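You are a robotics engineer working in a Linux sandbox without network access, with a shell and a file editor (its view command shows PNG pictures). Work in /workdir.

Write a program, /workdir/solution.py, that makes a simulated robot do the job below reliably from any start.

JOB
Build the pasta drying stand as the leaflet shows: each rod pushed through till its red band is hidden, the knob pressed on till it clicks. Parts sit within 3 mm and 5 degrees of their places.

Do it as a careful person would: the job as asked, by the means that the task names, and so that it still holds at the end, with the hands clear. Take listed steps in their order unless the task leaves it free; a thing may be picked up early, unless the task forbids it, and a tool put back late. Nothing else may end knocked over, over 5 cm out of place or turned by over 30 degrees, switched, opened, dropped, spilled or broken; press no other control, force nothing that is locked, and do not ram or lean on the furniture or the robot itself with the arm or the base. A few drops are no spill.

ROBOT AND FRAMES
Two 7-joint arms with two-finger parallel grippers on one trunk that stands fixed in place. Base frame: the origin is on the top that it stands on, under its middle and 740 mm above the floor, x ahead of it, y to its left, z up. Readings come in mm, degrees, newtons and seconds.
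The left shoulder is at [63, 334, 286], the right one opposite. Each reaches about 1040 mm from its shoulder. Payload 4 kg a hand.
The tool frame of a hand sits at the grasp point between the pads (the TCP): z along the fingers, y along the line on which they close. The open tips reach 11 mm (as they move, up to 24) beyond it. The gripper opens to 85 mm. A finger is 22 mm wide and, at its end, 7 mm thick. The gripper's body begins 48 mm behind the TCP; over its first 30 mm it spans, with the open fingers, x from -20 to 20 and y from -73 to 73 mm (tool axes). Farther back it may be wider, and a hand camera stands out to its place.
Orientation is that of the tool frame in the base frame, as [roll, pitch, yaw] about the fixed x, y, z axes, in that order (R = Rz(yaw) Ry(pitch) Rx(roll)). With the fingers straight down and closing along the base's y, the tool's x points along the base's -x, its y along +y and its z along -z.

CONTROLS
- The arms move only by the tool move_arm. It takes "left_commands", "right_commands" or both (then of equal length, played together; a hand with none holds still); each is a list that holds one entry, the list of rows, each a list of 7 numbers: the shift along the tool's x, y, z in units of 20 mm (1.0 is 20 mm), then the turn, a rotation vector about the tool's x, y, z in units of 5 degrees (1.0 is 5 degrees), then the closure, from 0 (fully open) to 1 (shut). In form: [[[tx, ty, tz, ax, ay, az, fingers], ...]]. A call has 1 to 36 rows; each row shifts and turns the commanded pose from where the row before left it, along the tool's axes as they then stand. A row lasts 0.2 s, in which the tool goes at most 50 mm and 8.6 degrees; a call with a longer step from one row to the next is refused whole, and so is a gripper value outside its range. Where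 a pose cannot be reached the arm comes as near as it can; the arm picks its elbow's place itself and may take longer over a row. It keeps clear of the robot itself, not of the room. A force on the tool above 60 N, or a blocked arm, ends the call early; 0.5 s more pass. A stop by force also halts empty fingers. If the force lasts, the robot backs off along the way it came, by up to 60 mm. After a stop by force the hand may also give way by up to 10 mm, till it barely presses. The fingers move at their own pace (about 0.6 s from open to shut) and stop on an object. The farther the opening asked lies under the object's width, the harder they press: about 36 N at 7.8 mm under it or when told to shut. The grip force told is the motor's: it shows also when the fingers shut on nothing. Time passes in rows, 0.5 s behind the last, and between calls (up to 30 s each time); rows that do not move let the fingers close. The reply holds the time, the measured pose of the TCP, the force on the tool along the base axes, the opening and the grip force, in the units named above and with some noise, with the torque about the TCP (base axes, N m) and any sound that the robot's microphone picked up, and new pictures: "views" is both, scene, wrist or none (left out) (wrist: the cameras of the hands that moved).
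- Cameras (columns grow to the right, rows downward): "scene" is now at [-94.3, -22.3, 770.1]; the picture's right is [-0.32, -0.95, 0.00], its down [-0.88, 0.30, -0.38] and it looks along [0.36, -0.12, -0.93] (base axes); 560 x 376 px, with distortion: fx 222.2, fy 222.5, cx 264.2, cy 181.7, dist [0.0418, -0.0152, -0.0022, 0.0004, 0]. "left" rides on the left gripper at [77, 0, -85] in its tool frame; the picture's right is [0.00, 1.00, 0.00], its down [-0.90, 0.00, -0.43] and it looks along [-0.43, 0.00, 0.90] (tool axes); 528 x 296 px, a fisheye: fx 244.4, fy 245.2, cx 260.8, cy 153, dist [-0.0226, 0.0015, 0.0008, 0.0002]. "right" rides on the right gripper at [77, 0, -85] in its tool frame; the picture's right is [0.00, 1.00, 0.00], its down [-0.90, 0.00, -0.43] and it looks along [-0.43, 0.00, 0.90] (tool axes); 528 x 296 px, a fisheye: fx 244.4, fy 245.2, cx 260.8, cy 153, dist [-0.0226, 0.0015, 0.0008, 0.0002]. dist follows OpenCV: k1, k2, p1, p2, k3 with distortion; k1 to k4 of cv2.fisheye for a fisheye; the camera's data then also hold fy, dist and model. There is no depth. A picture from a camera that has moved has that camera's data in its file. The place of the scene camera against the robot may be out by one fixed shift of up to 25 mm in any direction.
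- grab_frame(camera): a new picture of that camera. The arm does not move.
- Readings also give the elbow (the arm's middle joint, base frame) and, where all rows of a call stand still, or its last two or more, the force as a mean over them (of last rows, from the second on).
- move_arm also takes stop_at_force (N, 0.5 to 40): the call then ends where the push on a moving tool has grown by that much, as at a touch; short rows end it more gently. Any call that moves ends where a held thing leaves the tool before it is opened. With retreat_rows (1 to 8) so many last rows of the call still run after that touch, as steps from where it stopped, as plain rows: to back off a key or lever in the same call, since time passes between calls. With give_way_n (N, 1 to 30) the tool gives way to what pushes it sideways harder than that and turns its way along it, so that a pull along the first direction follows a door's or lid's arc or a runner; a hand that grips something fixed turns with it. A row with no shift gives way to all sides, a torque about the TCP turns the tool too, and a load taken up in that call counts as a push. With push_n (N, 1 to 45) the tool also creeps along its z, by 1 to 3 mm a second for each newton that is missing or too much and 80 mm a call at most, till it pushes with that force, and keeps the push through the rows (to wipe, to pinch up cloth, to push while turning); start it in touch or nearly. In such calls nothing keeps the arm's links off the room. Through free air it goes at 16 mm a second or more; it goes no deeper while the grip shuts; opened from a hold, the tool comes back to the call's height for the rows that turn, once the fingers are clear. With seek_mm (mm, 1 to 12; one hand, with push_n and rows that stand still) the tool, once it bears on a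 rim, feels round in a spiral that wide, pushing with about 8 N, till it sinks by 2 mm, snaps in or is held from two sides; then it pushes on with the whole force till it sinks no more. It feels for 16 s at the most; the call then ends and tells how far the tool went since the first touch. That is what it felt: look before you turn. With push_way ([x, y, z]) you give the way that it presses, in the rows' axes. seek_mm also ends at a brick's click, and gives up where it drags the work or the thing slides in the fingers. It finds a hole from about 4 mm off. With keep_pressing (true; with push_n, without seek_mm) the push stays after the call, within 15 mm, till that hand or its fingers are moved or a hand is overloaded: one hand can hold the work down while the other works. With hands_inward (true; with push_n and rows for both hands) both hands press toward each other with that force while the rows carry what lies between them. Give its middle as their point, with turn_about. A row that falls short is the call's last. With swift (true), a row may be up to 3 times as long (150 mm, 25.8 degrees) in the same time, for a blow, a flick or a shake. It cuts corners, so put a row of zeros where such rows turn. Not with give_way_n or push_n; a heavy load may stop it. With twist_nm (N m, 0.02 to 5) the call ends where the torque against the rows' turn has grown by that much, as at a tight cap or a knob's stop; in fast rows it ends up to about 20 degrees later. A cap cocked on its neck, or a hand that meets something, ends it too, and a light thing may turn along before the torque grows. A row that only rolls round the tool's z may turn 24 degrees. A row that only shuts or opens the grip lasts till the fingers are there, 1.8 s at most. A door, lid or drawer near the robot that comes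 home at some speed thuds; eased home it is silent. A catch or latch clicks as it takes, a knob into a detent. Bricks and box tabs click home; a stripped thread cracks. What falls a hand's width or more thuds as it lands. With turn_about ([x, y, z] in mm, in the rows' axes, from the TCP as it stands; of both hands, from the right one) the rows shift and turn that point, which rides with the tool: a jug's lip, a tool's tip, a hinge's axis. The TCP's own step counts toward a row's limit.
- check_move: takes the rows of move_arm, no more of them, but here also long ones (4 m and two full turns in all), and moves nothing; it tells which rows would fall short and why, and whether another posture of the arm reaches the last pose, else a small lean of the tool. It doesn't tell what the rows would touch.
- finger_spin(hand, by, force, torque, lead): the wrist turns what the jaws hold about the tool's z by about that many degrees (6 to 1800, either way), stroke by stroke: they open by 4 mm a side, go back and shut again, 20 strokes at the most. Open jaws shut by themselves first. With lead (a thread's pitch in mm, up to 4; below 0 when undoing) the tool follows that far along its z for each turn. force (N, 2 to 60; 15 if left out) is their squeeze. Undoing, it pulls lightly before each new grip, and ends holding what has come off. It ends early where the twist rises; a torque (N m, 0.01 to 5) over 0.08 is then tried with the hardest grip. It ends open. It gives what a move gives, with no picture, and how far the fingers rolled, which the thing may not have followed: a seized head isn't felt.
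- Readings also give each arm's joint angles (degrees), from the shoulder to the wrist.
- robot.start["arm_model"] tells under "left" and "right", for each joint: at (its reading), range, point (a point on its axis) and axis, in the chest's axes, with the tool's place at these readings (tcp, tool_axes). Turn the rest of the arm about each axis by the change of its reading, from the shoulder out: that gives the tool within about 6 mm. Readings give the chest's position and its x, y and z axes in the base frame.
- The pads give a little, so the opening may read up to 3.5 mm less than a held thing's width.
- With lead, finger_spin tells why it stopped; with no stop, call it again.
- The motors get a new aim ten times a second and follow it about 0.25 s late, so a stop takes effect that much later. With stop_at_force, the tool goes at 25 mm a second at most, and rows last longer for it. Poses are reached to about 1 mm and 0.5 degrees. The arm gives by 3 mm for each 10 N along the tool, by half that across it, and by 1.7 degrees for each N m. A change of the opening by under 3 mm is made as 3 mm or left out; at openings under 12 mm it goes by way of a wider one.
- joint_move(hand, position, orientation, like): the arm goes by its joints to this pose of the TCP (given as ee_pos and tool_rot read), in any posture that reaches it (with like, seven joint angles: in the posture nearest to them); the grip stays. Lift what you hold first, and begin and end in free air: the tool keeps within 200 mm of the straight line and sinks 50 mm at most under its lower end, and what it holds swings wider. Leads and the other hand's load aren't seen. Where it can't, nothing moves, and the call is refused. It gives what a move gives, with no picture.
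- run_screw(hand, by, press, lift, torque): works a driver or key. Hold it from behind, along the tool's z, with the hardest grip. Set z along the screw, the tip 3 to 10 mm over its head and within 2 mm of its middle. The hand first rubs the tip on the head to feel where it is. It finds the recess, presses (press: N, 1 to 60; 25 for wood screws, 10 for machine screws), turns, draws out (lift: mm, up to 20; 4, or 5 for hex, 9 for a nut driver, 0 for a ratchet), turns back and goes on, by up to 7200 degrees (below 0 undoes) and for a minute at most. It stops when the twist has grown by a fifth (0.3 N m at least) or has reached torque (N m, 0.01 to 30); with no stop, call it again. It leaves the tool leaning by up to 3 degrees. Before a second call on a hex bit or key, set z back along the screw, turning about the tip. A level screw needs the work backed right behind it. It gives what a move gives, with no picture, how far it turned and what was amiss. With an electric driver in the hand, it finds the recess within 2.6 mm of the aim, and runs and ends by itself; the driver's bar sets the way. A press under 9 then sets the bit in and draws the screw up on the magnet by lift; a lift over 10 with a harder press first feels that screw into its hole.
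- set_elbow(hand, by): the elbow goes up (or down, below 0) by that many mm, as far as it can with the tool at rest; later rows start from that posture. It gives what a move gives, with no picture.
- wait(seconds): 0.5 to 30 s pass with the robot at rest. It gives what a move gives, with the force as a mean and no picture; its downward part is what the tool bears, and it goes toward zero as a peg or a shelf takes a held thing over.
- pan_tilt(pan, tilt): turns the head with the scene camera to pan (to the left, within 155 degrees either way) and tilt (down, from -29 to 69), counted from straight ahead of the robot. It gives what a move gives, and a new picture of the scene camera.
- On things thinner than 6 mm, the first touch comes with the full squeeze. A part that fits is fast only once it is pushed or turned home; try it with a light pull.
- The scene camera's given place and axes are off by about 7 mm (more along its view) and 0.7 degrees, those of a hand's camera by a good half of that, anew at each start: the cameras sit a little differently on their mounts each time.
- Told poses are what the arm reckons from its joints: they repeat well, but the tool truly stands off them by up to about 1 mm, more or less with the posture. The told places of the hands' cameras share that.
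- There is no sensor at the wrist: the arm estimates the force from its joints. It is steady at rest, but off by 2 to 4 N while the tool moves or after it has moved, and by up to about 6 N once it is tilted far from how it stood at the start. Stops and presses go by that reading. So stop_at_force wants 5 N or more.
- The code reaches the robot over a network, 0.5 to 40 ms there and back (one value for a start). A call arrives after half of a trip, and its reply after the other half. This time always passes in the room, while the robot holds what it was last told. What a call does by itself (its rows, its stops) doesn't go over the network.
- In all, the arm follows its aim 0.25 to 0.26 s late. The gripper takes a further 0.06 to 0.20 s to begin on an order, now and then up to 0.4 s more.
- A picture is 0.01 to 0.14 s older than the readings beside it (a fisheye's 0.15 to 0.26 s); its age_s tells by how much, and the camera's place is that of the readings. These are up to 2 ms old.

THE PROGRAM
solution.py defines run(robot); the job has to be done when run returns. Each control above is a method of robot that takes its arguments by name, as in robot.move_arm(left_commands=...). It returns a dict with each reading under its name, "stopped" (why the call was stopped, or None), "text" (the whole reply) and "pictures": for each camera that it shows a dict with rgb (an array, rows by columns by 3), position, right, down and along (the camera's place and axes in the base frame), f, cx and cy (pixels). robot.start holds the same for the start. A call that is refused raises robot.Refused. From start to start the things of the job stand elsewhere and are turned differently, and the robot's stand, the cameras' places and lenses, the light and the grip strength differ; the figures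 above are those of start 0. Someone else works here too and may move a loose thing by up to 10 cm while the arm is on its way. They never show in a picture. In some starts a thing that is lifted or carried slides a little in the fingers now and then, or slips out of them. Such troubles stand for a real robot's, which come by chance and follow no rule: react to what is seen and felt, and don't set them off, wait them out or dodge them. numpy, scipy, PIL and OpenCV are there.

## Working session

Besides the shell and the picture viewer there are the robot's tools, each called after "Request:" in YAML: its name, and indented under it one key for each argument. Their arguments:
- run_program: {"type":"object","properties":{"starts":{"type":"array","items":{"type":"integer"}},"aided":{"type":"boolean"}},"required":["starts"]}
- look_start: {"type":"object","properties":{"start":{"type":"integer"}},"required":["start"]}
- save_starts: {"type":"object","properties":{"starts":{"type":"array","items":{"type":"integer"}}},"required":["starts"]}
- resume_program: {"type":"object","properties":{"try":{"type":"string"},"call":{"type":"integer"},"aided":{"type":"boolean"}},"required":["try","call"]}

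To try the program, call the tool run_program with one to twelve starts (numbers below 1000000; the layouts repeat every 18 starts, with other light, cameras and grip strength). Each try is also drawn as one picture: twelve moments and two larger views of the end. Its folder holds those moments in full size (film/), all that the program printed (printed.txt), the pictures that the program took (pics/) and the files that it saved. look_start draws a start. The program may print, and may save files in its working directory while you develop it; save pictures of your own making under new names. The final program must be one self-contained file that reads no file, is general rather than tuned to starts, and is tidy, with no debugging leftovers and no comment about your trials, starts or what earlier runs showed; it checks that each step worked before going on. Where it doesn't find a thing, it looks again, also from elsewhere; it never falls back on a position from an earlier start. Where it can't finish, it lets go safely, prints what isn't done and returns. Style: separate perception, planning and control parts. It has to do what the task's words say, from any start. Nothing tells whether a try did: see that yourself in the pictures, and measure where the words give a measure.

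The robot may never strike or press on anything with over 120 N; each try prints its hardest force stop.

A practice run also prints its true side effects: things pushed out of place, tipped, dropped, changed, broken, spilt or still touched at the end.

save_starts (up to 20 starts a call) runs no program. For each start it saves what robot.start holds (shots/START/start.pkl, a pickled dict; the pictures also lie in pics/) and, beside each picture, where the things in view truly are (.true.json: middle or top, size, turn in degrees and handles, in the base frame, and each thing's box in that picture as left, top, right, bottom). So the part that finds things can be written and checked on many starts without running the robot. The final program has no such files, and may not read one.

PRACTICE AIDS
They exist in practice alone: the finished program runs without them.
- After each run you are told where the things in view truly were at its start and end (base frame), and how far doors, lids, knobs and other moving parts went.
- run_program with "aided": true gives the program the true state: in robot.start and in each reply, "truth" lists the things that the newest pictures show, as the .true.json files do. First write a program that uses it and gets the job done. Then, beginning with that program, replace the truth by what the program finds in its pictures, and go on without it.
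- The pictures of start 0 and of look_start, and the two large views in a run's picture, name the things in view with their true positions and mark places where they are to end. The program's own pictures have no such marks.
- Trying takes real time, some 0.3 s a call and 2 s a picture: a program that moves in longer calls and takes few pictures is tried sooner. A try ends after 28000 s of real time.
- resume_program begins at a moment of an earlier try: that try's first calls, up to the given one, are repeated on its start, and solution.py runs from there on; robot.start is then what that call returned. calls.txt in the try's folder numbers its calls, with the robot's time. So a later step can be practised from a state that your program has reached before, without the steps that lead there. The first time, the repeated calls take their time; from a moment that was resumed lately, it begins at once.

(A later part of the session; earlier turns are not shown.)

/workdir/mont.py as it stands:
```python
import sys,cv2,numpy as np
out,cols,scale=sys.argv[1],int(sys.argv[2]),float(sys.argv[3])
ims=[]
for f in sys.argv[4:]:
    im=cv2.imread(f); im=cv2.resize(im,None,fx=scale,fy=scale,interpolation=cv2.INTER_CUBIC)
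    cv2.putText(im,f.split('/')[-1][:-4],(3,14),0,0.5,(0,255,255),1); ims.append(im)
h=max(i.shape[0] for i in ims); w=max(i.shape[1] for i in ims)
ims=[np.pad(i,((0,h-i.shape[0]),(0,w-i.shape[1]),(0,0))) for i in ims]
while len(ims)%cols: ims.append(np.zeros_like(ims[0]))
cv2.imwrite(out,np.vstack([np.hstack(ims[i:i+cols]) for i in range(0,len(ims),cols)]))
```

Request:
run_program:
  starts: [200,201,202,203,204,205,206,207,208]

```text
start 200: the program ran to its end; ended at 911 s after 574 calls; force stops 0; side effects: none; picture: runs/040_start200/film.png
truly, at the start (base frame, mm): lower foot bar middle [248.0, -190.0, 15.0], turned 74.0 degrees; upper foot bar middle [216.0, 62.0, 15.0], turned 170.0 degrees; drilled post middle [319.0, 162.0, 27.0], turned 90.0 degrees; drying rod middle [325.0, -657.0, 18.0], turned 180.0 degrees; drying rod middle [325.0, -627.0, 18.0], turned 180.0 degrees; drying rod middle [325.0, -598.0, 18.0], turned 180.0 degrees; drying rod middle [325.0, -569.0, 18.0], turned 180.0 degrees; drying rod middle [325.0, -541.0, 18.0], turned 180.0 degrees; drying rod middle [325.0, -512.0, 18.0], turned 180.0 degrees; drying rod middle [325.0, -483.0, 18.0], turned 180.0 degrees; drying rod middle [325.0, -734.0, 6.0], turned -6.0 degrees; drying rod middle [440.0, -312.0, 6.0], turned 67.0 degrees; acorn knob middle [455.0, -64.0, 17.0], turned 45.0 degrees
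truly, at the end (base frame, mm): lower foot bar middle [308.0, -93.0, 15.0], turned 140.0 degrees; upper foot bar middle [308.0, -94.0, 15.0], turned -130.0 degrees; drilled post middle [308.0, -94.0, 174.0], turned -41.0 degrees; drying rod middle [308.0, -93.0, 291.0], turned 100.0 degrees; drying rod middle [308.0, -93.0, 271.0], turned 79.0 degrees; drying rod middle [307.0, -93.0, 251.0], turned 58.0 degrees; drying rod middle [308.0, -94.0, 231.0], turned 39.0 degrees; drying rod middle [309.0, -93.0, 211.0], turned 19.0 degrees; drying rod middle [308.0, -93.0, 191.0], turned -1.0 degrees; drying rod middle [308.0, -93.0, 171.0], turned -21.0 degrees; drying rod middle [308.0, -94.0, 311.0], turned -61.0 degrees; drying rod middle [308.0, -93.0, 151.0], turned 139.0 degrees; acorn knob middle [308.0, -94.0, 353.0], turned 9.0 degrees; brood frame middle [235.0, 711.0, 65.0], turned 90.0 degrees
At step 12: the right arm was stopped on its way (stopped in row 6 (right hand): the held thing left the tool; the commanded pose is now the measured one).
The stand is built.

start 201: the program ran to its end; ended at 870 s after 519 calls; force stops 0; side effects: none; picture: runs/040_start201/film.png
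truly, at the start (base frame, mm): lower foot bar middle [222.0, -181.0, 15.0], turned -70.0 degrees; upper foot bar middle [270.0, 72.0, 15.0], turned -7.0 degrees; drilled post middle [319.0, 162.0, 27.0], turned 90.0 degrees; drying rod middle [325.0, -657.0, 18.0], turned 180.0 degrees; drying rod middle [325.0, -627.0, 18.0], turned 180.0 degrees; drying rod middle [325.0, -598.0, 18.0], turned 180.0 degrees; drying rod middle [325.0, -569.0, 18.0], turned 180.0 degrees; drying rod middle [325.0, -541.0, 18.0], turned 180.0 degrees; drying rod middle [325.0, -512.0, 18.0], turned 180.0 degrees; drying rod middle [325.0, -483.0, 18.0], turned 180.0 degrees; drying rod middle [325.0, -454.0, 18.0], turned 180.0 degrees; drying rod middle [325.0, -425.0, 18.0], turned 180.0 degrees; acorn knob middle [367.0, -294.0, 17.0], turned -21.0 degrees
truly, at the end (base frame, mm): lower foot bar middle [239.0, -79.0, 15.0], turned -30.0 degrees; upper foot bar middle [239.0, -79.0, 15.0], turned 60.0 degrees; drilled post middle [239.0, -79.0, 174.0], turned -32.0 degrees; drying rod middle [240.0, -78.0, 311.0], turned 129.0 degrees; drying rod middle [239.0, -79.0, 291.0], turned 109.0 degrees; drying rod middle [240.0, -79.0, 271.0], turned 88.0 degrees; drying rod middle [240.0, -79.0, 251.0], turned 68.0 degrees; drying rod middle [239.0, -78.0, 211.0], turned 28.0 degrees; drying rod middle [240.0, -79.0, 231.0], turned 49.0 degrees; drying rod middle [239.0, -78.0, 191.0], turned 8.0 degrees; drying rod middle [241.0, -78.0, 171.0], turned -11.0 degrees; drying rod middle [240.0, -78.0, 151.0], turned -31.0 degrees; acorn knob middle [239.0, -79.0, 353.0], turned -34.0 degrees; brood frame middle [235.0, 711.0, 65.0], turned 90.0 degrees
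The stand is built.

start 202: the program ran to its end; ended at 903 s after 538 calls; force stops 0; side effects: none; picture: runs/040_start202/film.png
truly, at the start (base frame, mm): lower foot bar middle [180.0, -237.0, 15.0], turned 88.0 degrees; upper foot bar middle [194.0, 30.0, 15.0], turned 16.0 degrees; drilled post middle [219.0, 162.0, 27.0], turned 90.0 degrees; drying rod middle [225.0, -657.0, 18.0], turned 180.0 degrees; drying rod middle [222.0, -761.0, 6.0], turned 167.0 degrees; drying rod middle [225.0, -598.0, 18.0], turned 180.0 degrees; drying rod middle [225.0, -569.0, 18.0], turned 180.0 degrees; drying rod middle [225.0, -541.0, 18.0], turned 180.0 degrees; drying rod middle [225.0, -512.0, 18.0], turned 180.0 degrees; drying rod middle [225.0, -483.0, 18.0], turned 180.0 degrees; drying rod middle [324.0, -206.0, 6.0], turned 116.0 degrees; drying rod middle [225.0, -425.0, 18.0], turned 180.0 degrees; acorn knob middle [10.0, -168.0, 17.0], turned 30.0 degrees
truly, at the end (base frame, mm): lower foot bar middle [278.0, -89.0, 15.0], turned 145.0 degrees; upper foot bar middle [278.0, -89.0, 15.0], turned -125.0 degrees; drilled post middle [278.0, -89.0, 174.0], turned -36.0 degrees; drying rod middle [278.0, -90.0, 271.0], turned 84.0 degrees; drying rod middle [279.0, -89.0, 291.0], turned 103.0 degrees; drying rod middle [278.0, -90.0, 251.0], turned 64.0 degrees; drying rod middle [279.0, -89.0, 231.0], turned 43.0 degrees; drying rod middle [278.0, -89.0, 191.0], turned 4.0 degrees; drying rod middle [278.0, -89.0, 211.0], turned 24.0 degrees; drying rod middle [278.0, -89.0, 171.0], turned -17.0 degrees; drying rod middle [277.0, -89.0, 311.0], turned 124.0 degrees; drying rod middle [278.0, -89.0, 151.0], turned -36.0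 degrees; acorn knob middle [278.0, -89.0, 353.0], turned 3.0 degrees; brood frame middle [135.0, 711.0, 65.0], turned 90.0 degrees
The stand is built.

start 203: the program ran to its end; ended at 936 s after 576 calls; force stops 0; side effects: none; picture: runs/040_start203/film.png
truly, at the start (base frame, mm): lower foot bar middle [243.0, -50.0, 15.0], turned -112.0 degrees; upper foot bar middle [275.0, 164.0, 15.0], turned 4.0 degrees; drilled post middle [269.0, 262.0, 27.0], turned 90.0 degrees; drying rod middle [162.0, -658.0, 6.0], turned 22.0 degrees; drying rod middle [275.0, -527.0, 18.0], turned 180.0 degrees; drying rod middle [275.0, -498.0, 18.0], turned 180.0 degrees; drying rod middle [211.0, -468.0, 16.0], turned 0.0 degrees; drying rod middle [275.0, -441.0, 18.0], turned 180.0 degrees; drying rod middle [275.0, -412.0, 18.0], turned 180.0 degrees; drying rod middle [275.0, -383.0, 18.0], turned 180.0 degrees; drying rod middle [275.0, -354.0, 18.0], turned 180.0 degrees; drying rod middle [275.0, -325.0, 18.0], turned 180.0 degrees; acorn knob middle [335.0, -257.0, 17.0], turned -67.0 degrees
truly, at the end (base frame, mm): lower foot bar middle [306.0, -14.0, 15.0], turned -29.0 degrees; upper foot bar middle [306.0, -14.0, 15.0], turned -119.0 degrees; drilled post middle [306.0, -14.0, 174.0], turned -29.0 degrees; drying rod middle [306.0, -14.0, 311.0], turned -50.0 degrees; drying rod middle [306.0, -14.0, 271.0], turned 91.0 degrees; drying rod middle [306.0, -12.0, 251.0], turned 71.0 degrees; drying rod middle [305.0, -15.0, 291.0], turned -70.0 degrees; drying rod middle [306.0, -14.0, 231.0], turned 51.0 degrees; drying rod middle [305.0, -15.0, 211.0], turned 31.0 degrees; drying rod middle [306.0, -15.0, 191.0],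 turned 10.0 degrees; drying rod middle [305.0, -14.0, 171.0], turned -9.0 degrees; drying rod middle [305.0, -14.0, 151.0], turned -29.0 degrees; acorn knob middle [306.0, -14.0, 353.0], turned 38.0 degrees
The stand is built.

start 204: the program ran to its end; ended at 843 s after 516 calls; force stops 0; side effects: none; picture: runs/040_start204/film.png
truly, at the start (base frame, mm): lower foot bar middle [193.0, -135.0, 15.0], turned 160.0 degrees; upper foot bar middle [276.0, 126.0, 15.0], turned 172.0 degrees; drilled post middle [219.0, 212.0, 27.0], turned 90.0 degrees; drying rod middle [225.0, -607.0, 18.0], turned 180.0 degrees; drying rod middle [225.0, -577.0, 18.0], turned 180.0 degrees; drying rod middle [225.0, -548.0, 18.0], turned 180.0 degrees; drying rod middle [225.0, -519.0, 18.0], turned 180.0 degrees; drying rod middle [241.0, -695.0, 6.0], turned -5.0 degrees; drying rod middle [225.0, -462.0, 18.0], turned 180.0 degrees; drying rod middle [225.0, -433.0, 18.0], turned 180.0 degrees; drying rod middle [225.0, -404.0, 18.0], turned 180.0 degrees; drying rod middle [242.0, -245.0, 6.0], turned -2.0 degrees; acorn knob middle [165.0, -21.0, 17.0], turned 155.0 degrees
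truly, at the end (base frame, mm): lower foot bar middle [279.0, -90.0, 15.0], turned 145.0 degrees; upper foot bar middle [279.0, -90.0, 15.0], turned -125.0 degrees; drilled post middle [279.0, -90.0, 174.0], turned -37.0 degrees; drying rod middle [279.0, -91.0, 291.0], turned 104.0 degrees; drying rod middle [279.0, -90.0, 271.0], turned 83.0 degrees; drying rod middle [279.0, -91.0, 251.0], turned 63.0 degrees; drying rod middle [279.0, -91.0, 231.0], turned 43.0 degrees; drying rod middle [278.0, -91.0, 311.0], turned -57.0 degrees; drying rod middle [279.0, -90.0, 211.0], turned 24.0 degrees; drying rod middle [279.0, -90.0, 191.0], turned 4.0 degrees; drying rod middle [279.0, -90.0, 171.0], turned -17.0 degrees; drying rod middle [279.0, -90.0, 151.0], turned 143.0 degrees; acorn knob middle [279.0, -90.0, 353.0], turned -22.0 degrees
The stand is built.

start 205: the program ran to its end; ended at 1144 s after 655 calls; force stops 0; side effects: none; picture: runs/040_start205/film.png
truly, at the start (base frame, mm): lower foot bar middle [171.0, -208.0, 15.0], turned 102.0 degrees; upper foot bar middle [212.0, 32.0, 15.0], turned -16.0 degrees; drilled post middle [219.0, 162.0, 27.0], turned 90.0 degrees; drying rod middle [247.0, -717.0, 6.0], turned 11.0 degrees; drying rod middle [225.0, -627.0, 18.0], turned 180.0 degrees; drying rod middle [225.0, -598.0, 18.0], turned 180.0 degrees; drying rod middle [225.0, -569.0, 18.0], turned 180.0 degrees; drying rod middle [225.0, -541.0, 18.0], turned 180.0 degrees; drying rod middle [225.0, -512.0, 18.0], turned 180.0 degrees; drying rod middle [225.0, -483.0, 18.0], turned 180.0 degrees; drying rod middle [225.0, -454.0, 18.0], turned 180.0 degrees; drying rod middle [225.0, -425.0, 18.0], turned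 180.0 degrees; acorn knob middle [303.0, -194.0, 17.0], turned -13.0 degrees
truly, at the end (base frame, mm): lower foot bar middle [277.0, -116.0, 15.0], turned 143.0 degrees; upper foot bar middle [277.0, -116.0, 15.0], turned 53.0 degrees; drilled post middle [277.0, -116.0, 174.0], turned -39.0 degrees; drying rod middle [276.0, -116.0, 291.0], turned -78.0 degrees; drying rod middle [276.0, -115.0, 271.0], turned 82.0 degrees; drying rod middle [276.0, -116.0, 251.0], turned 61.0 degrees; drying rod middle [278.0, -116.0, 211.0], turned 21.0 degrees; drying rod middle [277.0, -116.0, 231.0], turned 42.0 degrees; drying rod middle [277.0, -116.0, 311.0], turned 122.0 degrees; drying rod middle [278.0, -116.0, 191.0], turned 2.0 degrees; drying rod middle [277.0, -116.0, 171.0], turned -18.0 degrees; drying rod middle [276.0, -116.0, 151.0], turned -39.0 degrees; acorn knob middle [277.0, -116.0, 353.0], turned 118.0 degrees; brood frame middle [135.0, 711.0, 65.0], turned 90.0 degrees
At step 7: the fingers met something at the rod.
At step 11: the rod has slipped in the fingers.
The stand is built.

start 206: the program ran to its end; ended at 1035 s after 620 calls; force stops 0; side effects: none; picture: runs/040_start206/film.png
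truly, at the start (base frame, mm): lower foot bar middle [165.0, -232.0, 15.0], turned -1.0 degrees; upper foot bar middle [236.0, -2.0, 15.0], turned 134.0 degrees; drilled post middle [269.0, 162.0, 27.0], turned 90.0 degrees; drying rod middle [275.0, -657.0, 18.0], turned 180.0 degrees; drying rod middle [275.0, -626.0, 18.0], turned -180.0 degrees; drying rod middle [260.0, -753.0, 6.0], turned -153.0 degrees; drying rod middle [275.0, -568.0, 18.0], turned -180.0 degrees; drying rod middle [275.0, -541.0, 18.0], turned 180.0 degrees; drying rod middle [275.0, -512.0, 18.0], turned 180.0 degrees; drying rod middle [275.0, -483.0, 18.0], turned 180.0 degrees; drying rod middle [275.0, -454.0, 18.0], turned 180.0 degrees; drying rod middle [293.0, -356.0, 6.0], turned 4.0 degrees; acorn knob middle [360.0, -150.0, 17.0], turned 90.0 degrees
truly, at the end (base frame, mm): lower foot bar middle [322.0, -174.0, 15.0], turned 123.0 degrees; upper foot bar middle [322.0, -174.0, 15.0], turned -147.0 degrees; drilled post middle [322.0, -174.0, 174.0], turned -59.0 degrees; drying rod middle [322.0, -174.0, 291.0], turned -99.0 degrees; drying rod middle [322.0, -174.0, 271.0], turned 62.0 degrees; drying rod middle [321.0, -174.0, 311.0], turned -79.0 degrees; drying rod middle [322.0, -174.0, 231.0], turned 21.0 degrees; drying rod middle [321.0, -174.0, 251.0], turned 41.0 degrees; drying rod middle [322.0, -174.0, 211.0], turned 1.0 degrees; drying rod middle [321.0, -175.0, 191.0], turned -19.0 degrees; drying rod middle [322.0, -174.0, 171.0], turned -38.0 degrees; drying rod middle [321.0, -175.0, 151.0], turned 121.0 degrees; acorn knob middle [322.0, -174.0, 353.0], turned 22.0 degrees
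At step 11: the right arm was stopped on its way (stopped in row 18 (right hand): the held thing left the tool; the commanded pose is now the measured one).
The stand is built.

start 207: the program ran to its end; ended at 923 s after 558 calls; force stops 0; side effects: none; picture: runs/040_start207/film.png
truly, at the start (base frame, mm): lower foot bar middle [232.0, 39.0, 15.0], turned -23.0 degrees; upper foot bar middle [314.0, 290.0, 15.0], turned -178.0 degrees; drilled post middle [269.0, 412.0, 27.0], turned 90.0 degrees; drying rod middle [252.0, -533.0, 6.0], turned -159.0 degrees; drying rod middle [184.0, -91.0, 6.0], turned -168.0 degrees; drying rod middle [275.0, -348.0, 18.0], turned 180.0 degrees; drying rod middle [275.0, -319.0, 18.0], turned 180.0 degrees; drying rod middle [275.0, -291.0, 18.0], turned 180.0 degrees; drying rod middle [275.0, -262.0, 18.0], turned 180.0 degrees; drying rod middle [275.0, -233.0, 18.0], turned 180.0 degrees; drying rod middle [275.0, -204.0, 18.0], turned 180.0 degrees; drying rod middle [275.0, -175.0, 18.0], turned 180.0 degrees; acorn knob middle [278.0, 203.0, 17.0], turned 99.0 degrees
truly, at the end (base frame, mm): lower foot bar middle [286.0, -14.0, 15.0], turned -29.0 degrees; upper foot bar middle [286.0, -14.0, 15.0], turned 61.0 degrees; drilled post middle [286.0, -14.0, 174.0], turned -30.0 degrees; drying rod middle [287.0, -14.0, 291.0], turned 110.0 degrees; drying rod middle [286.0, -14.0, 311.0], turned -51.0 degrees; drying rod middle [286.0, -15.0, 271.0], turned 89.0 degrees; drying rod middle [287.0, -15.0, 251.0], turned 70.0 degrees; drying rod middle [285.0, -15.0, 231.0], turned 49.0 degrees; drying rod middle [286.0, -14.0, 211.0], turned 30.0 degrees; drying rod middle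 [286.0, -14.0, 191.0], turned 9.0 degrees; drying rod middle [286.0, -14.0, 171.0], turned -11.0 degrees; drying rod middle [286.0, -15.0, 151.0], turned -30.0 degrees; acorn knob middle [286.0, -14.0, 353.0], turned 32.0 degrees
The stand is built.

start 208: the program ran to its end; ended at 1041 s after 597 calls; force stops 0; side effects: none; picture: runs/040_start208/film.png
truly, at the start (base frame, mm): lower foot bar middle [359.0, -249.0, 15.0], turned 102.0 degrees; upper foot bar middle [181.0, 78.0, 15.0], turned 180.0 degrees; drilled post middle [219.0, 162.0, 27.0], turned 90.0 degrees; drying rod middle [225.0, -657.0, 18.0], turned 180.0 degrees; drying rod middle [126.0, -745.0, 6.0], turned -19.0 degrees; drying rod middle [225.0, -597.0, 18.0], turned -180.0 degrees; drying rod middle [225.0, -568.0, 18.0], turned -180.0 degrees; drying rod middle [225.0, -541.0, 18.0], turned 180.0 degrees; drying rod middle [225.0, -512.0, 18.0], turned 180.0 degrees; drying rod middle [64.0, -168.0, 6.0], turned -34.0 degrees; drying rod middle [247.0, -239.0, 6.0], turned -88.0 degrees; drying rod middle [225.0, -425.0, 18.0], turned 180.0 degrees; acorn knob middle [317.0, -68.0, 17.0], turned -120.0 degrees; leaflet middle [-166.0, -510.0, 133.0], turned 81.0 degrees
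truly, at the end (base frame, mm): lower foot bar middle [275.0, -81.0, 15.0], turned 146.0 degrees; upper foot bar middle [275.0, -81.0, 15.0], turned 56.0 degrees; drilled post middle [275.0, -81.0, 174.0], turned -35.0 degrees; drying rod middle [274.0, -80.0, 291.0], turned 105.0 degrees; drying rod middle [275.0, -80.0, 311.0], turned -55.0 degrees; drying rod middle [275.0, -81.0, 251.0], turned 65.0 degrees; drying rod middle [274.0, -80.0, 271.0], turned 85.0 degrees; drying rod middle [274.0, -81.0, 231.0], turned 45.0 degrees; drying rod middle [275.0, -80.0, 191.0], turned 5.0 degrees; drying rod middle [275.0, -80.0, 151.0], turned 145.0 degrees; drying rod middle [274.0, -80.0, 211.0], turned 25.0 degrees; drying rod middle [274.0, -80.0, 171.0], turned -14.0 degrees; acorn knob middle [275.0, -81.0, 353.0], turned -4.0 degrees; brood frame middle [135.0, 711.0, 65.0], turned 90.0 degrees
At step 1: the fingers missed the knob.
At step 4: the rod is not where it was.
The stand is built.
```

View /workdir/runs/040_start208/film.png

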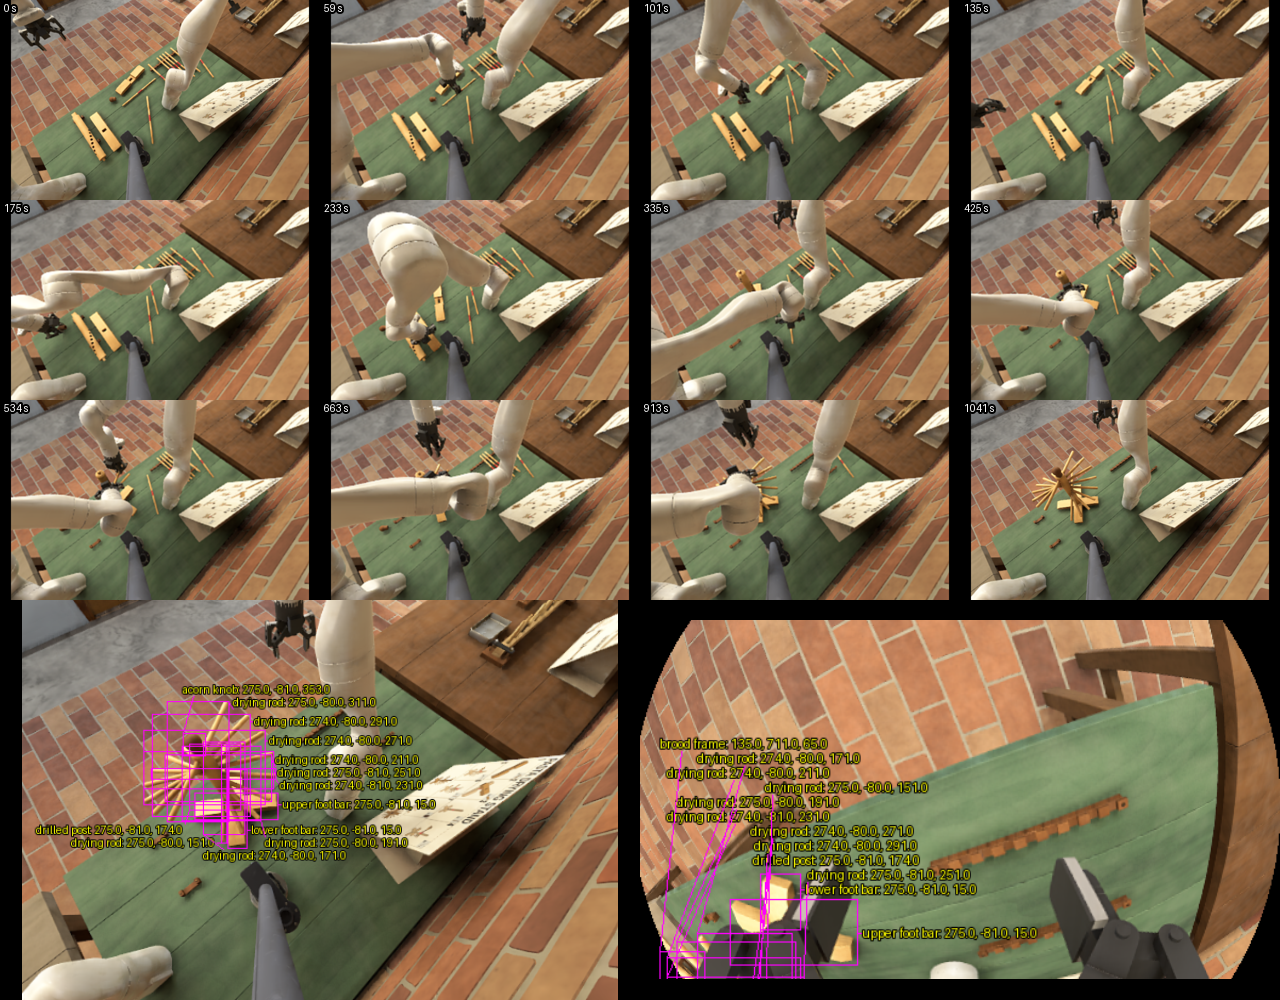

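```bash
cd /workdir && ls runs/040_start208 && head -60 runs/040_start208/calls.txt | cut -c1-200; cat runs/040_start208/printed.txt; ls runs/040_start208/pics | head -40
```

```text
calls.txt
film
film.png
pics
printed.txt
solution.py
1 3.6 s move_arm
2 3.6 s grab_frame
3 7.7 s move_arm
4 7.8 s grab_frame
5 12.4 s move_arm
6 12.4 s grab_frame
7 15.2 s move_arm
8 15.2 s grab_frame
9 19.8 s move_arm
10 19.8 s grab_frame
11 25.1 s move_arm
12 25.2 s grab_frame
13 58.7 s move_arm
14 58.7 s grab_frame
15 60.5 s move_arm
16 62.2 s move_arm
17 64.4 s move_arm
18 65.3 s move_arm
19 66.8 s move_arm
20 66.9 s grab_frame
21 70.3 s move_arm
22 77.5 s move_arm
23 77.6 s grab_frame
24 80.6 s move_arm
25 81.7 s move_arm
26 83.1 s move_arm
27 85.0 s move_arm
28 85.0 s grab_frame
29 94.2 s move_arm
30 99.1 s move_arm
31 99.1 s grab_frame
32 100.5 s move_arm
33 103.0 s move_arm
34 105.5 s move_arm
35 107.1 s move_arm
36 108.2 s move_arm
37 114.7 s move_arm
38 114.7 s grab_frame
39 118.2 s move_arm
40 118.2 s grab_frame
41 123.1 s joint_move
42 126.2 s joint_move
43 127.1 s move_arm
44 127.1 s grab_frame
45 134.8 s move_arm
46 134.8 s grab_frame
47 138.5 s move_arm
48 138.6 s grab_frame
49 142.3 s move_arm
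50 142.3 s grab_frame
51 156.5 s move_arm
52 156.6 s grab_frame
53 158.0 s move_arm
54 160.5 s move_arm
55 162.3 s move_arm
56 163.2 s move_arm
57 164.7 s move_arm
58 164.8 s grab_frame
59 168.6 s joint_move
60 172.0 s move_arm
At step 1: the fingers missed the knob.
At step 4: the rod is not where it was.
The stand is built.
000_left.json
000_left.png
000_right.json
000_right.png
000_scene.json
000_scene.png
002_left.json
002_left.png
005_left.json
005_left.png
007_left.json
007_left.png
010_right.json
010_right.png
012_right.json
012_right.png
015_right.json
015_right.png
018_left.json
018_left.png
025_left.json
025_left.png
030_left.json
030_left.png
036_left.json
036_left.png
040_right.json
040_right.png
050_left.json
050_left.png
052_left.json
052_left.png
057_left.json
057_left.png
060_right.json
060_right.png
062_right.json
062_right.png
065_right.json
065_right.png
```

```bash
cd /workdir && P=runs/040_start208/pics; python3 mont.py tmp/m.png 3 0.8 $P/025_left.png $P/030_left.png $P/036_left.png $P/040_right.png $P/050_left.png $P/052_left.png $P/057_left.png $P/060_right.png $P/062_right.png; ls $P/*.png | sed -n 10,32p | xargs -n1 basename | tr '\n' ' '; cat $P/040_right.json
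```

```text
018_left.png 025_left.png 030_left.png 036_left.png 040_right.png 050_left.png 052_left.png 057_left.png 060_right.png 062_right.png 065_right.png 068_right.png 074_right.png 078_right.png 084_right.png 088_left.png 094_left.png 097_left.png 102_left.png 106_right.png 113_right.png 115_right.png 117_right.png {"position": [375.1, 29.8, 185.0], "right": [0.8741, -0.4857, -0.0007], "down": [-0.396, -0.7136, 0.5779], "along": [-0.2811, -0.5048, -0.8161], "f": 244.4, "cx": 260.8, "cy": 153.0, "fy": 245.2, "dist": [-0.0226, 0.0015, 0.0008, 0.0002], "model": "fisheye", "age_s": 0.238}
```

View /workdir/tmp/m.png

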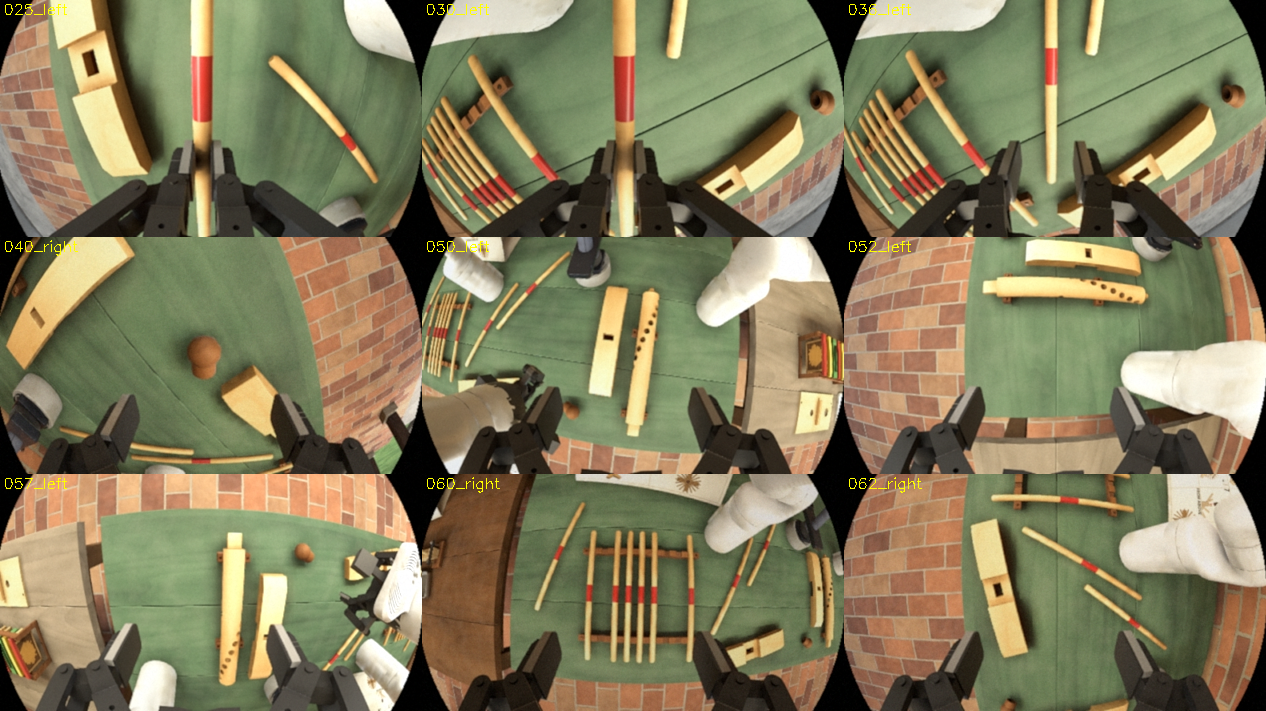

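```bash
cd /workdir && cat src/c1_view.py | sed -n 1,101p; cat src/g_hand.py
```

```text
# =============================================================================
# Perception: pictures
# =============================================================================

FAR = 5000.0


class Camera:
    """What has been learnt about a hand's camera."""

    UNKNOWN = np.diag(np.array([4.0, 4.0, 7.0, 0.4, 0.4, 0.4]) ** -2)

    def __init__(self, side):
        self.side = side
        self.mount = np.eye(4)              # where it truly sits, from its told place
        self.certainty = self.UNKNOWN
        self.tint = np.array([-0.17, -0.27])    # the table's log(R/G) and log(B/G)


def ramp(value, zero, one):
    return np.clip((value - zero) / (one - zero), 0, 1)


class View:
    """A picture from a hand's fisheye camera.

    tools holds both hands' poses at that time, and screens are spheres that cover the robot.
    """

    def __init__(self, picture, camera, tools, screens):
        self.rgb = np.asarray(picture["rgb"], np.float32)
        self.camera, self.tools = camera, tools
        self.told = frame(picture["position"], picture["along"], np.array(picture["right"]))
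        self.focal = np.array([picture["f"], picture["fy"]])
        self.centre = np.array([picture["cx"], picture["cy"]])
        self.lens = np.r_[1.0, picture["dist"][:4]]
        self.depth = self.free_depth(screens)
        self.clear = np.float32(self.depth == FAR)
        self.table, self.wood, self.warm, self.brown, self.red = self.materials()

    @property
    def pose(self):
        return self.told @ self.camera.mount

    @property
    def eye(self):
        return self.pose[:3, 3]

    def pixels(self, local):
        """Pixels of points that are given in the camera's frame."""
        off_axis = np.hypot(local[..., 0], local[..., 1]) + 1e-9
        angle = np.arctan2(off_axis, local[..., 2])
        bent = angle * np.polynomial.polynomial.polyval(np.minimum(angle, 1.6) ** 2, self.lens)
        return local[..., :2] * (bent / off_axis)[..., None] * self.focal + self.centre

    def project(self, points):
        return self.pixels(apply(inverse(self.pose), points))

    def sample(self, image, pixels, how=cv2.INTER_LINEAR):
        """Values of an image of the picture's size at an array of pixels; 0 outside it."""
        grid = np.reshape(pixels, (-1, pixels.shape[-2], 2)).astype(np.float32)
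        values = cv2.remap(image, grid, None, how)
        return values.reshape(pixels.shape[:-1] + image.shape[2:])

    def free_depth(self, screens):
        """For each pixel, how far the camera sees before the robot is in the way."""
        rows, columns = np.indices(self.rgb.shape[:2])
        off_centre = np.hypot(columns - self.centre[0], rows - self.centre[1])
        depth = np.full(self.rgb.shape[:2], FAR, np.float32)
        centres = apply(inverse(self.pose), screens[:, :3])
        distances = np.linalg.norm(centres, axis=1)
        for i in np.argsort(screens[:, 3] - distances):
            if distances[i] > screens[i, 3] + 12 and centres[i, 2] > 0:
                rim = ball_outline(screens[i, 3], centres[i], np.zeros(3), 14)[:, :3]
                cv2.fillPoly(depth, [self.pixels(rim).round().astype(np.int32)],
                             distances[i] - screens[i, 3])
        depth[off_centre > 1.03 * self.focal[0]] = 0
        depth[:3], depth[-3:], depth[:, :3], depth[:, -3:] = 0, 0, 0, 0
        return depth

    def materials(self):
        """How much each pixel looks like the table, lit pale wood, any wood, brown wood and red paint."""
        logs = np.log(self.rgb + 4)
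        hues = logs[..., [0, 2]] - logs[..., [1]]
        bright = self.rgb[..., 1]
        green = (hues[..., 0] < self.camera.tint[0] + 0.09) & (hues[..., 1] < -0.12) & (bright > 55)
        if green.mean() > 0.12:
            self.camera.tint = np.median(hues[green], axis=0)
        r, b = np.moveaxis(hues - self.camera.tint, -1, 0).astype(np.float32)
        blown = ramp(bright, 235, 250)
        table = ramp(r, 0.14, 0.07) * ramp(b, 0.2, 0.12) * ramp(bright, 14, 24) * (1 - blown)
        wood = (np.maximum(ramp(r, 0.08, 0.16), blown) * ramp(r + 0.5 * b, 0.46, 0.38)
                * ramp(self.rgb[..., 0], 60, 100))
        warm = np.maximum(ramp(r, 0.08, 0.16) * ramp(r + 1.5 * b, 0.62, 0.45) * ramp(self.rgb[..., 0], 25, 45),
                          wood)
        brown = (ramp(r, 0.36, 0.46) * ramp(r, 0.95, 0.8) * ramp(b, 0.06, -0.02)
                 * ramp(bright, 175, 145))
        red = ramp(r + 2 * np.minimum(b, 0.1), 0.55, 0.75) * ramp(self.rgb[..., 0], 50, 80)
        return [np.float32(image) for image in (table, wood, warm, brown, red)]

# =============================================================================
# Control: one arm
# =============================================================================

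class Hand:
    """One arm with its gripper and camera."""

    def __init__(self, rig, side):
        self.rig, self.side = rig, side
        self.chain = Chain(rig.reading, side)
        self.aim = self.pose                # the pose that the arm was last told
        self.closure = 0.0
        self.camera = Camera(side)
        self.part = None                    # the part that it carries
        self.origin = None                  # the tool pose at which it took that part
        self.steadying = False              # whether it holds the stand

    def read(self, name):
        return np.array(self.rig.reading[f"{self.side}_{name}"], float)

    @property
    def pose(self):
        axes = Rotation.from_euler("xyz", self.read("tool_rot"), degrees=True).as_matrix()
        return pose(self.read("ee_pos"), axes)

    @property
    def joints(self):
        return self.read("joint angles")

    @property
    def opening(self):
        return float(self.read("gripper_width"))

    @property
    def force(self):
        return self.read("ft_force")

    @property
    def busy(self):
        return bool(self.part or self.steadying)

    def holds(self, part):
        return -5.0 < self.opening - part.width < 2.5

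    def picture(self):
        picture = self.rig.robot.grab_frame(camera=self.side)["pictures"][self.side]
        screens = [spheres_along(MAST)]
        screens += [hand.spheres(-95 if hand is self else -np.inf) for hand in self.rig.hands]
        tools = {hand.side: hand.pose for hand in self.rig.hands}
        return View(picture, self.camera, tools, np.vstack(screens))

    def column(self):
        """Spheres that cover the arm's fixed base."""
        return spheres_along([[*self.chain.shoulder[:2], 30, *self.chain.shoulder, 54]], 0.6)

    def spheres(self, behind=-np.inf):
        """Spheres that cover the whole arm, with the hand as far back along the tool as given."""
        return np.vstack([arm_spheres(self.chain, self.joints, self.opening, behind), self.column()])

    def play(self, poses, rest=0, **options):
        """Goes through the poses, one a row.  Returns why it stopped early, or None."""
        poses = [*poses, *[poses[-1] if len(poses) else self.aim] * rest]
        start = self.aim
        for first in range(0, len(poses), 36):
            batch = [self.aim, *poses[first:first + 36]]
            steps = [inverse(a) @ b for a, b in itertools.pairwise(batch)]
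            rows = [[*(step[:3, 3] / 20).tolist(), *(rotation_vector(step[:3, :3]) / 5).tolist(),
                     self.closure] for step in steps]
            reply = self.rig.call("move_arm", **{f"{self.side}_commands": [rows]}, **options)
            self.aim = batch[-1]
            far, turn = separation(self.aim, self.pose)
            if reply["stopped"] or far > 14 or turn > 6:
                debug("  stop", self.side, reply["stopped"], far, turn, self.force, self.opening, reply["time"])
                self.aim = self.pose
                return reply["stopped"] or "it fell short"
        if separation(start, self.aim)[0] > 30 and np.linalg.norm(self.force) < 5:
            self.aim = between(self.aim, self.pose, 0.25)
        return None

    def slide(self, *targets, speed=150.0, rest=0, **options):
        """Straight moves of the tool; speed is in mm a second."""
        poses, here = [], self.aim
        for target in targets:
            far, turn = separation(here, target)
            count = 1 + int(max(far / (0.2 * speed), turn / min(8.0, 0.08 * speed)))
            poses += [between(here, target, (i + 1) / count) for i in range(count)]
            here = target
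        return self.play(poses, rest, **options)

    def feel_to(self, target, force, speed=25.0, rest=0):
        """Slides to the target unless something is in the way.  Returns whether it got there.

        The force is only estimated, so a touch counts when it is felt twice.
        """
        for _ in range(2):
            stopped = self.slide(target, speed=speed, rest=rest, stop_at_force=force)
            if not stopped or "blocked" in stopped:
                return not stopped
        return separation(self.pose, target)[0] < 1.5

    def settle_at(self, target, way):
        """Slides to the target, and makes up for what the arm falls short along this direction."""
        aim = target
        for _ in range(4):
            self.slide(aim, speed=25, rest=2)
            error = (self.pose[:3, 3] - target[:3, 3]) @ way
            debug("  settle", error)
            if abs(error) < 0.45:
                return
            aim = shifted(aim, -0.8 * np.clip(error, -2, 2) * way)

    def set_opening(self, opening, rest=3):
        """Without rows of rest, the fingers move along with the next move."""
        self.closure = float(np.clip(1 - opening / OPEN, 0, 1))
        self.play([], rest)

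    def squeeze(self, part):
        self.set_opening(part.width - 11 if part.width > 20 else 0, 4)

    def squeeze_gently(self, part):
        """Meets the part in small steps, so that it gets no jolt."""
        for spare in (6, 3, 0, -3, -6, -12):
            self.set_opening(part.width + spare, 1)

    def swing(self, target, q):
        """Goes by the joints to the target and the posture q, in shorter stages where refused."""
        stride = 80.0
        for _ in range(30):
            share = min(1.0, stride / (np.abs(q - self.joints).max() + 1e-6))
            stage = self.joints + share * (q - self.joints)
            tool = target if share == 1 else self.chain.forward(stage)[0]
            try:
                stopped = self.rig.call("joint_move", hand=self.side, like=stage.tolist(),
                                        position=tool[:3, 3].tolist(),
                                        orientation=roll_pitch_yaw(tool[:3, :3]))["stopped"]
            except Trouble:
                debug("  refused", self.side, stage.round(), stride)
                stride = min(stride, np.abs(q - self.joints).max()) / 2.5
                if stride < 4:
                    break
                continue
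            debug("  swing", self.side, stage.round(), stopped)
            self.aim = self.pose if stopped else tool
            if stopped or share == 1:
                return stopped
        return "it found no way"

    def travel(self, space, route, targets, rest=0):
        """Follows a route of postures to the first target, ready to slide through the others.

        A leg is made as rows of tool moves where these bring the arm to about the planned
        posture, and else by the joints.
        """
        poses, here, stopped = [], self.joints, None
        ends = [*self.chain.forward(route)[0][1:-1], targets[0]]
        for station, end in zip(route[1:], ends):
            leg = self.rows_along(here, station, poses[-1] if poses else self.aim, end)
            arrival = space.track(here, leg, agility=0.2)
            if arrival is not None and joint_distance(arrival, station) < 55:
                poses, here = poses + leg, arrival
            else:
                stopped = stopped or self.play(poses) or self.swing(end, station)
                poses, here = [], self.joints
        stopped = stopped or self.play(poses, rest)
        if not stopped and (self.chain.room(self.joints) < 4 or not space.can_follow(self.joints, targets[1:])):
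            stopped = self.swing(targets[0], route[-1]) or self.play([], rest)
        if stopped:
            raise Trouble(f"the {self.side} arm was stopped on its way ({stopped})")

    def rows_along(self, q0, q1, begin, end):
        """Tool poses, a row apart, along a straight line of the joints; eased at both ends."""
        share = np.linspace(0, 1, 41)
        tools = self.chain.forward(q0 + share[:, None] * (q1 - q0))[0]
        costs = [max(far / 44, turn / 7.6) for far, turn in map(separation, tools, tools[1:])]
        progress = np.r_[0, np.cumsum(costs)]
        count = int(np.ceil(progress[-1])) + 1
        sizes = np.ones(count)
        sizes[[0, -1]] = 0.5
        marks = np.interp(np.cumsum(sizes) / sizes.sum() * progress[-1], progress, share)
        marks[-1] = 1.0
        first, last = inverse(tools[0]) @ begin, inverse(tools[-1]) @ end
        tools = self.chain.forward(q0 + marks[:, None] * (q1 - q0))[0]
        return [tool @ between(first, last, mark) for tool, mark in zip(tools, marks)]


class Rig:
    """The robot: its two hands, its latest readings and what it has heard."""

    def __init__(self, robot):
        self.robot, self.reading = robot, robot.start
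        self.clicks = 0
        self.hands = self.left, self.right = Hand(self, "left"), Hand(self, "right")

    def call(self, control, **arguments):
        try:
            self.reading = getattr(self.robot, control)(**arguments)
        except self.robot.Refused as refusal:
            raise Trouble(f"the robot refused a move ({refusal})") from refusal
        self.clicks += any(line.startswith("heard") and ("snap" in line or "click" in line)
                           for line in self.reading["text"].splitlines())
        debug_reply(self.reading)
        return self.reading

    def other(self, hand):
        return self.right if hand is self.left else self.left
```

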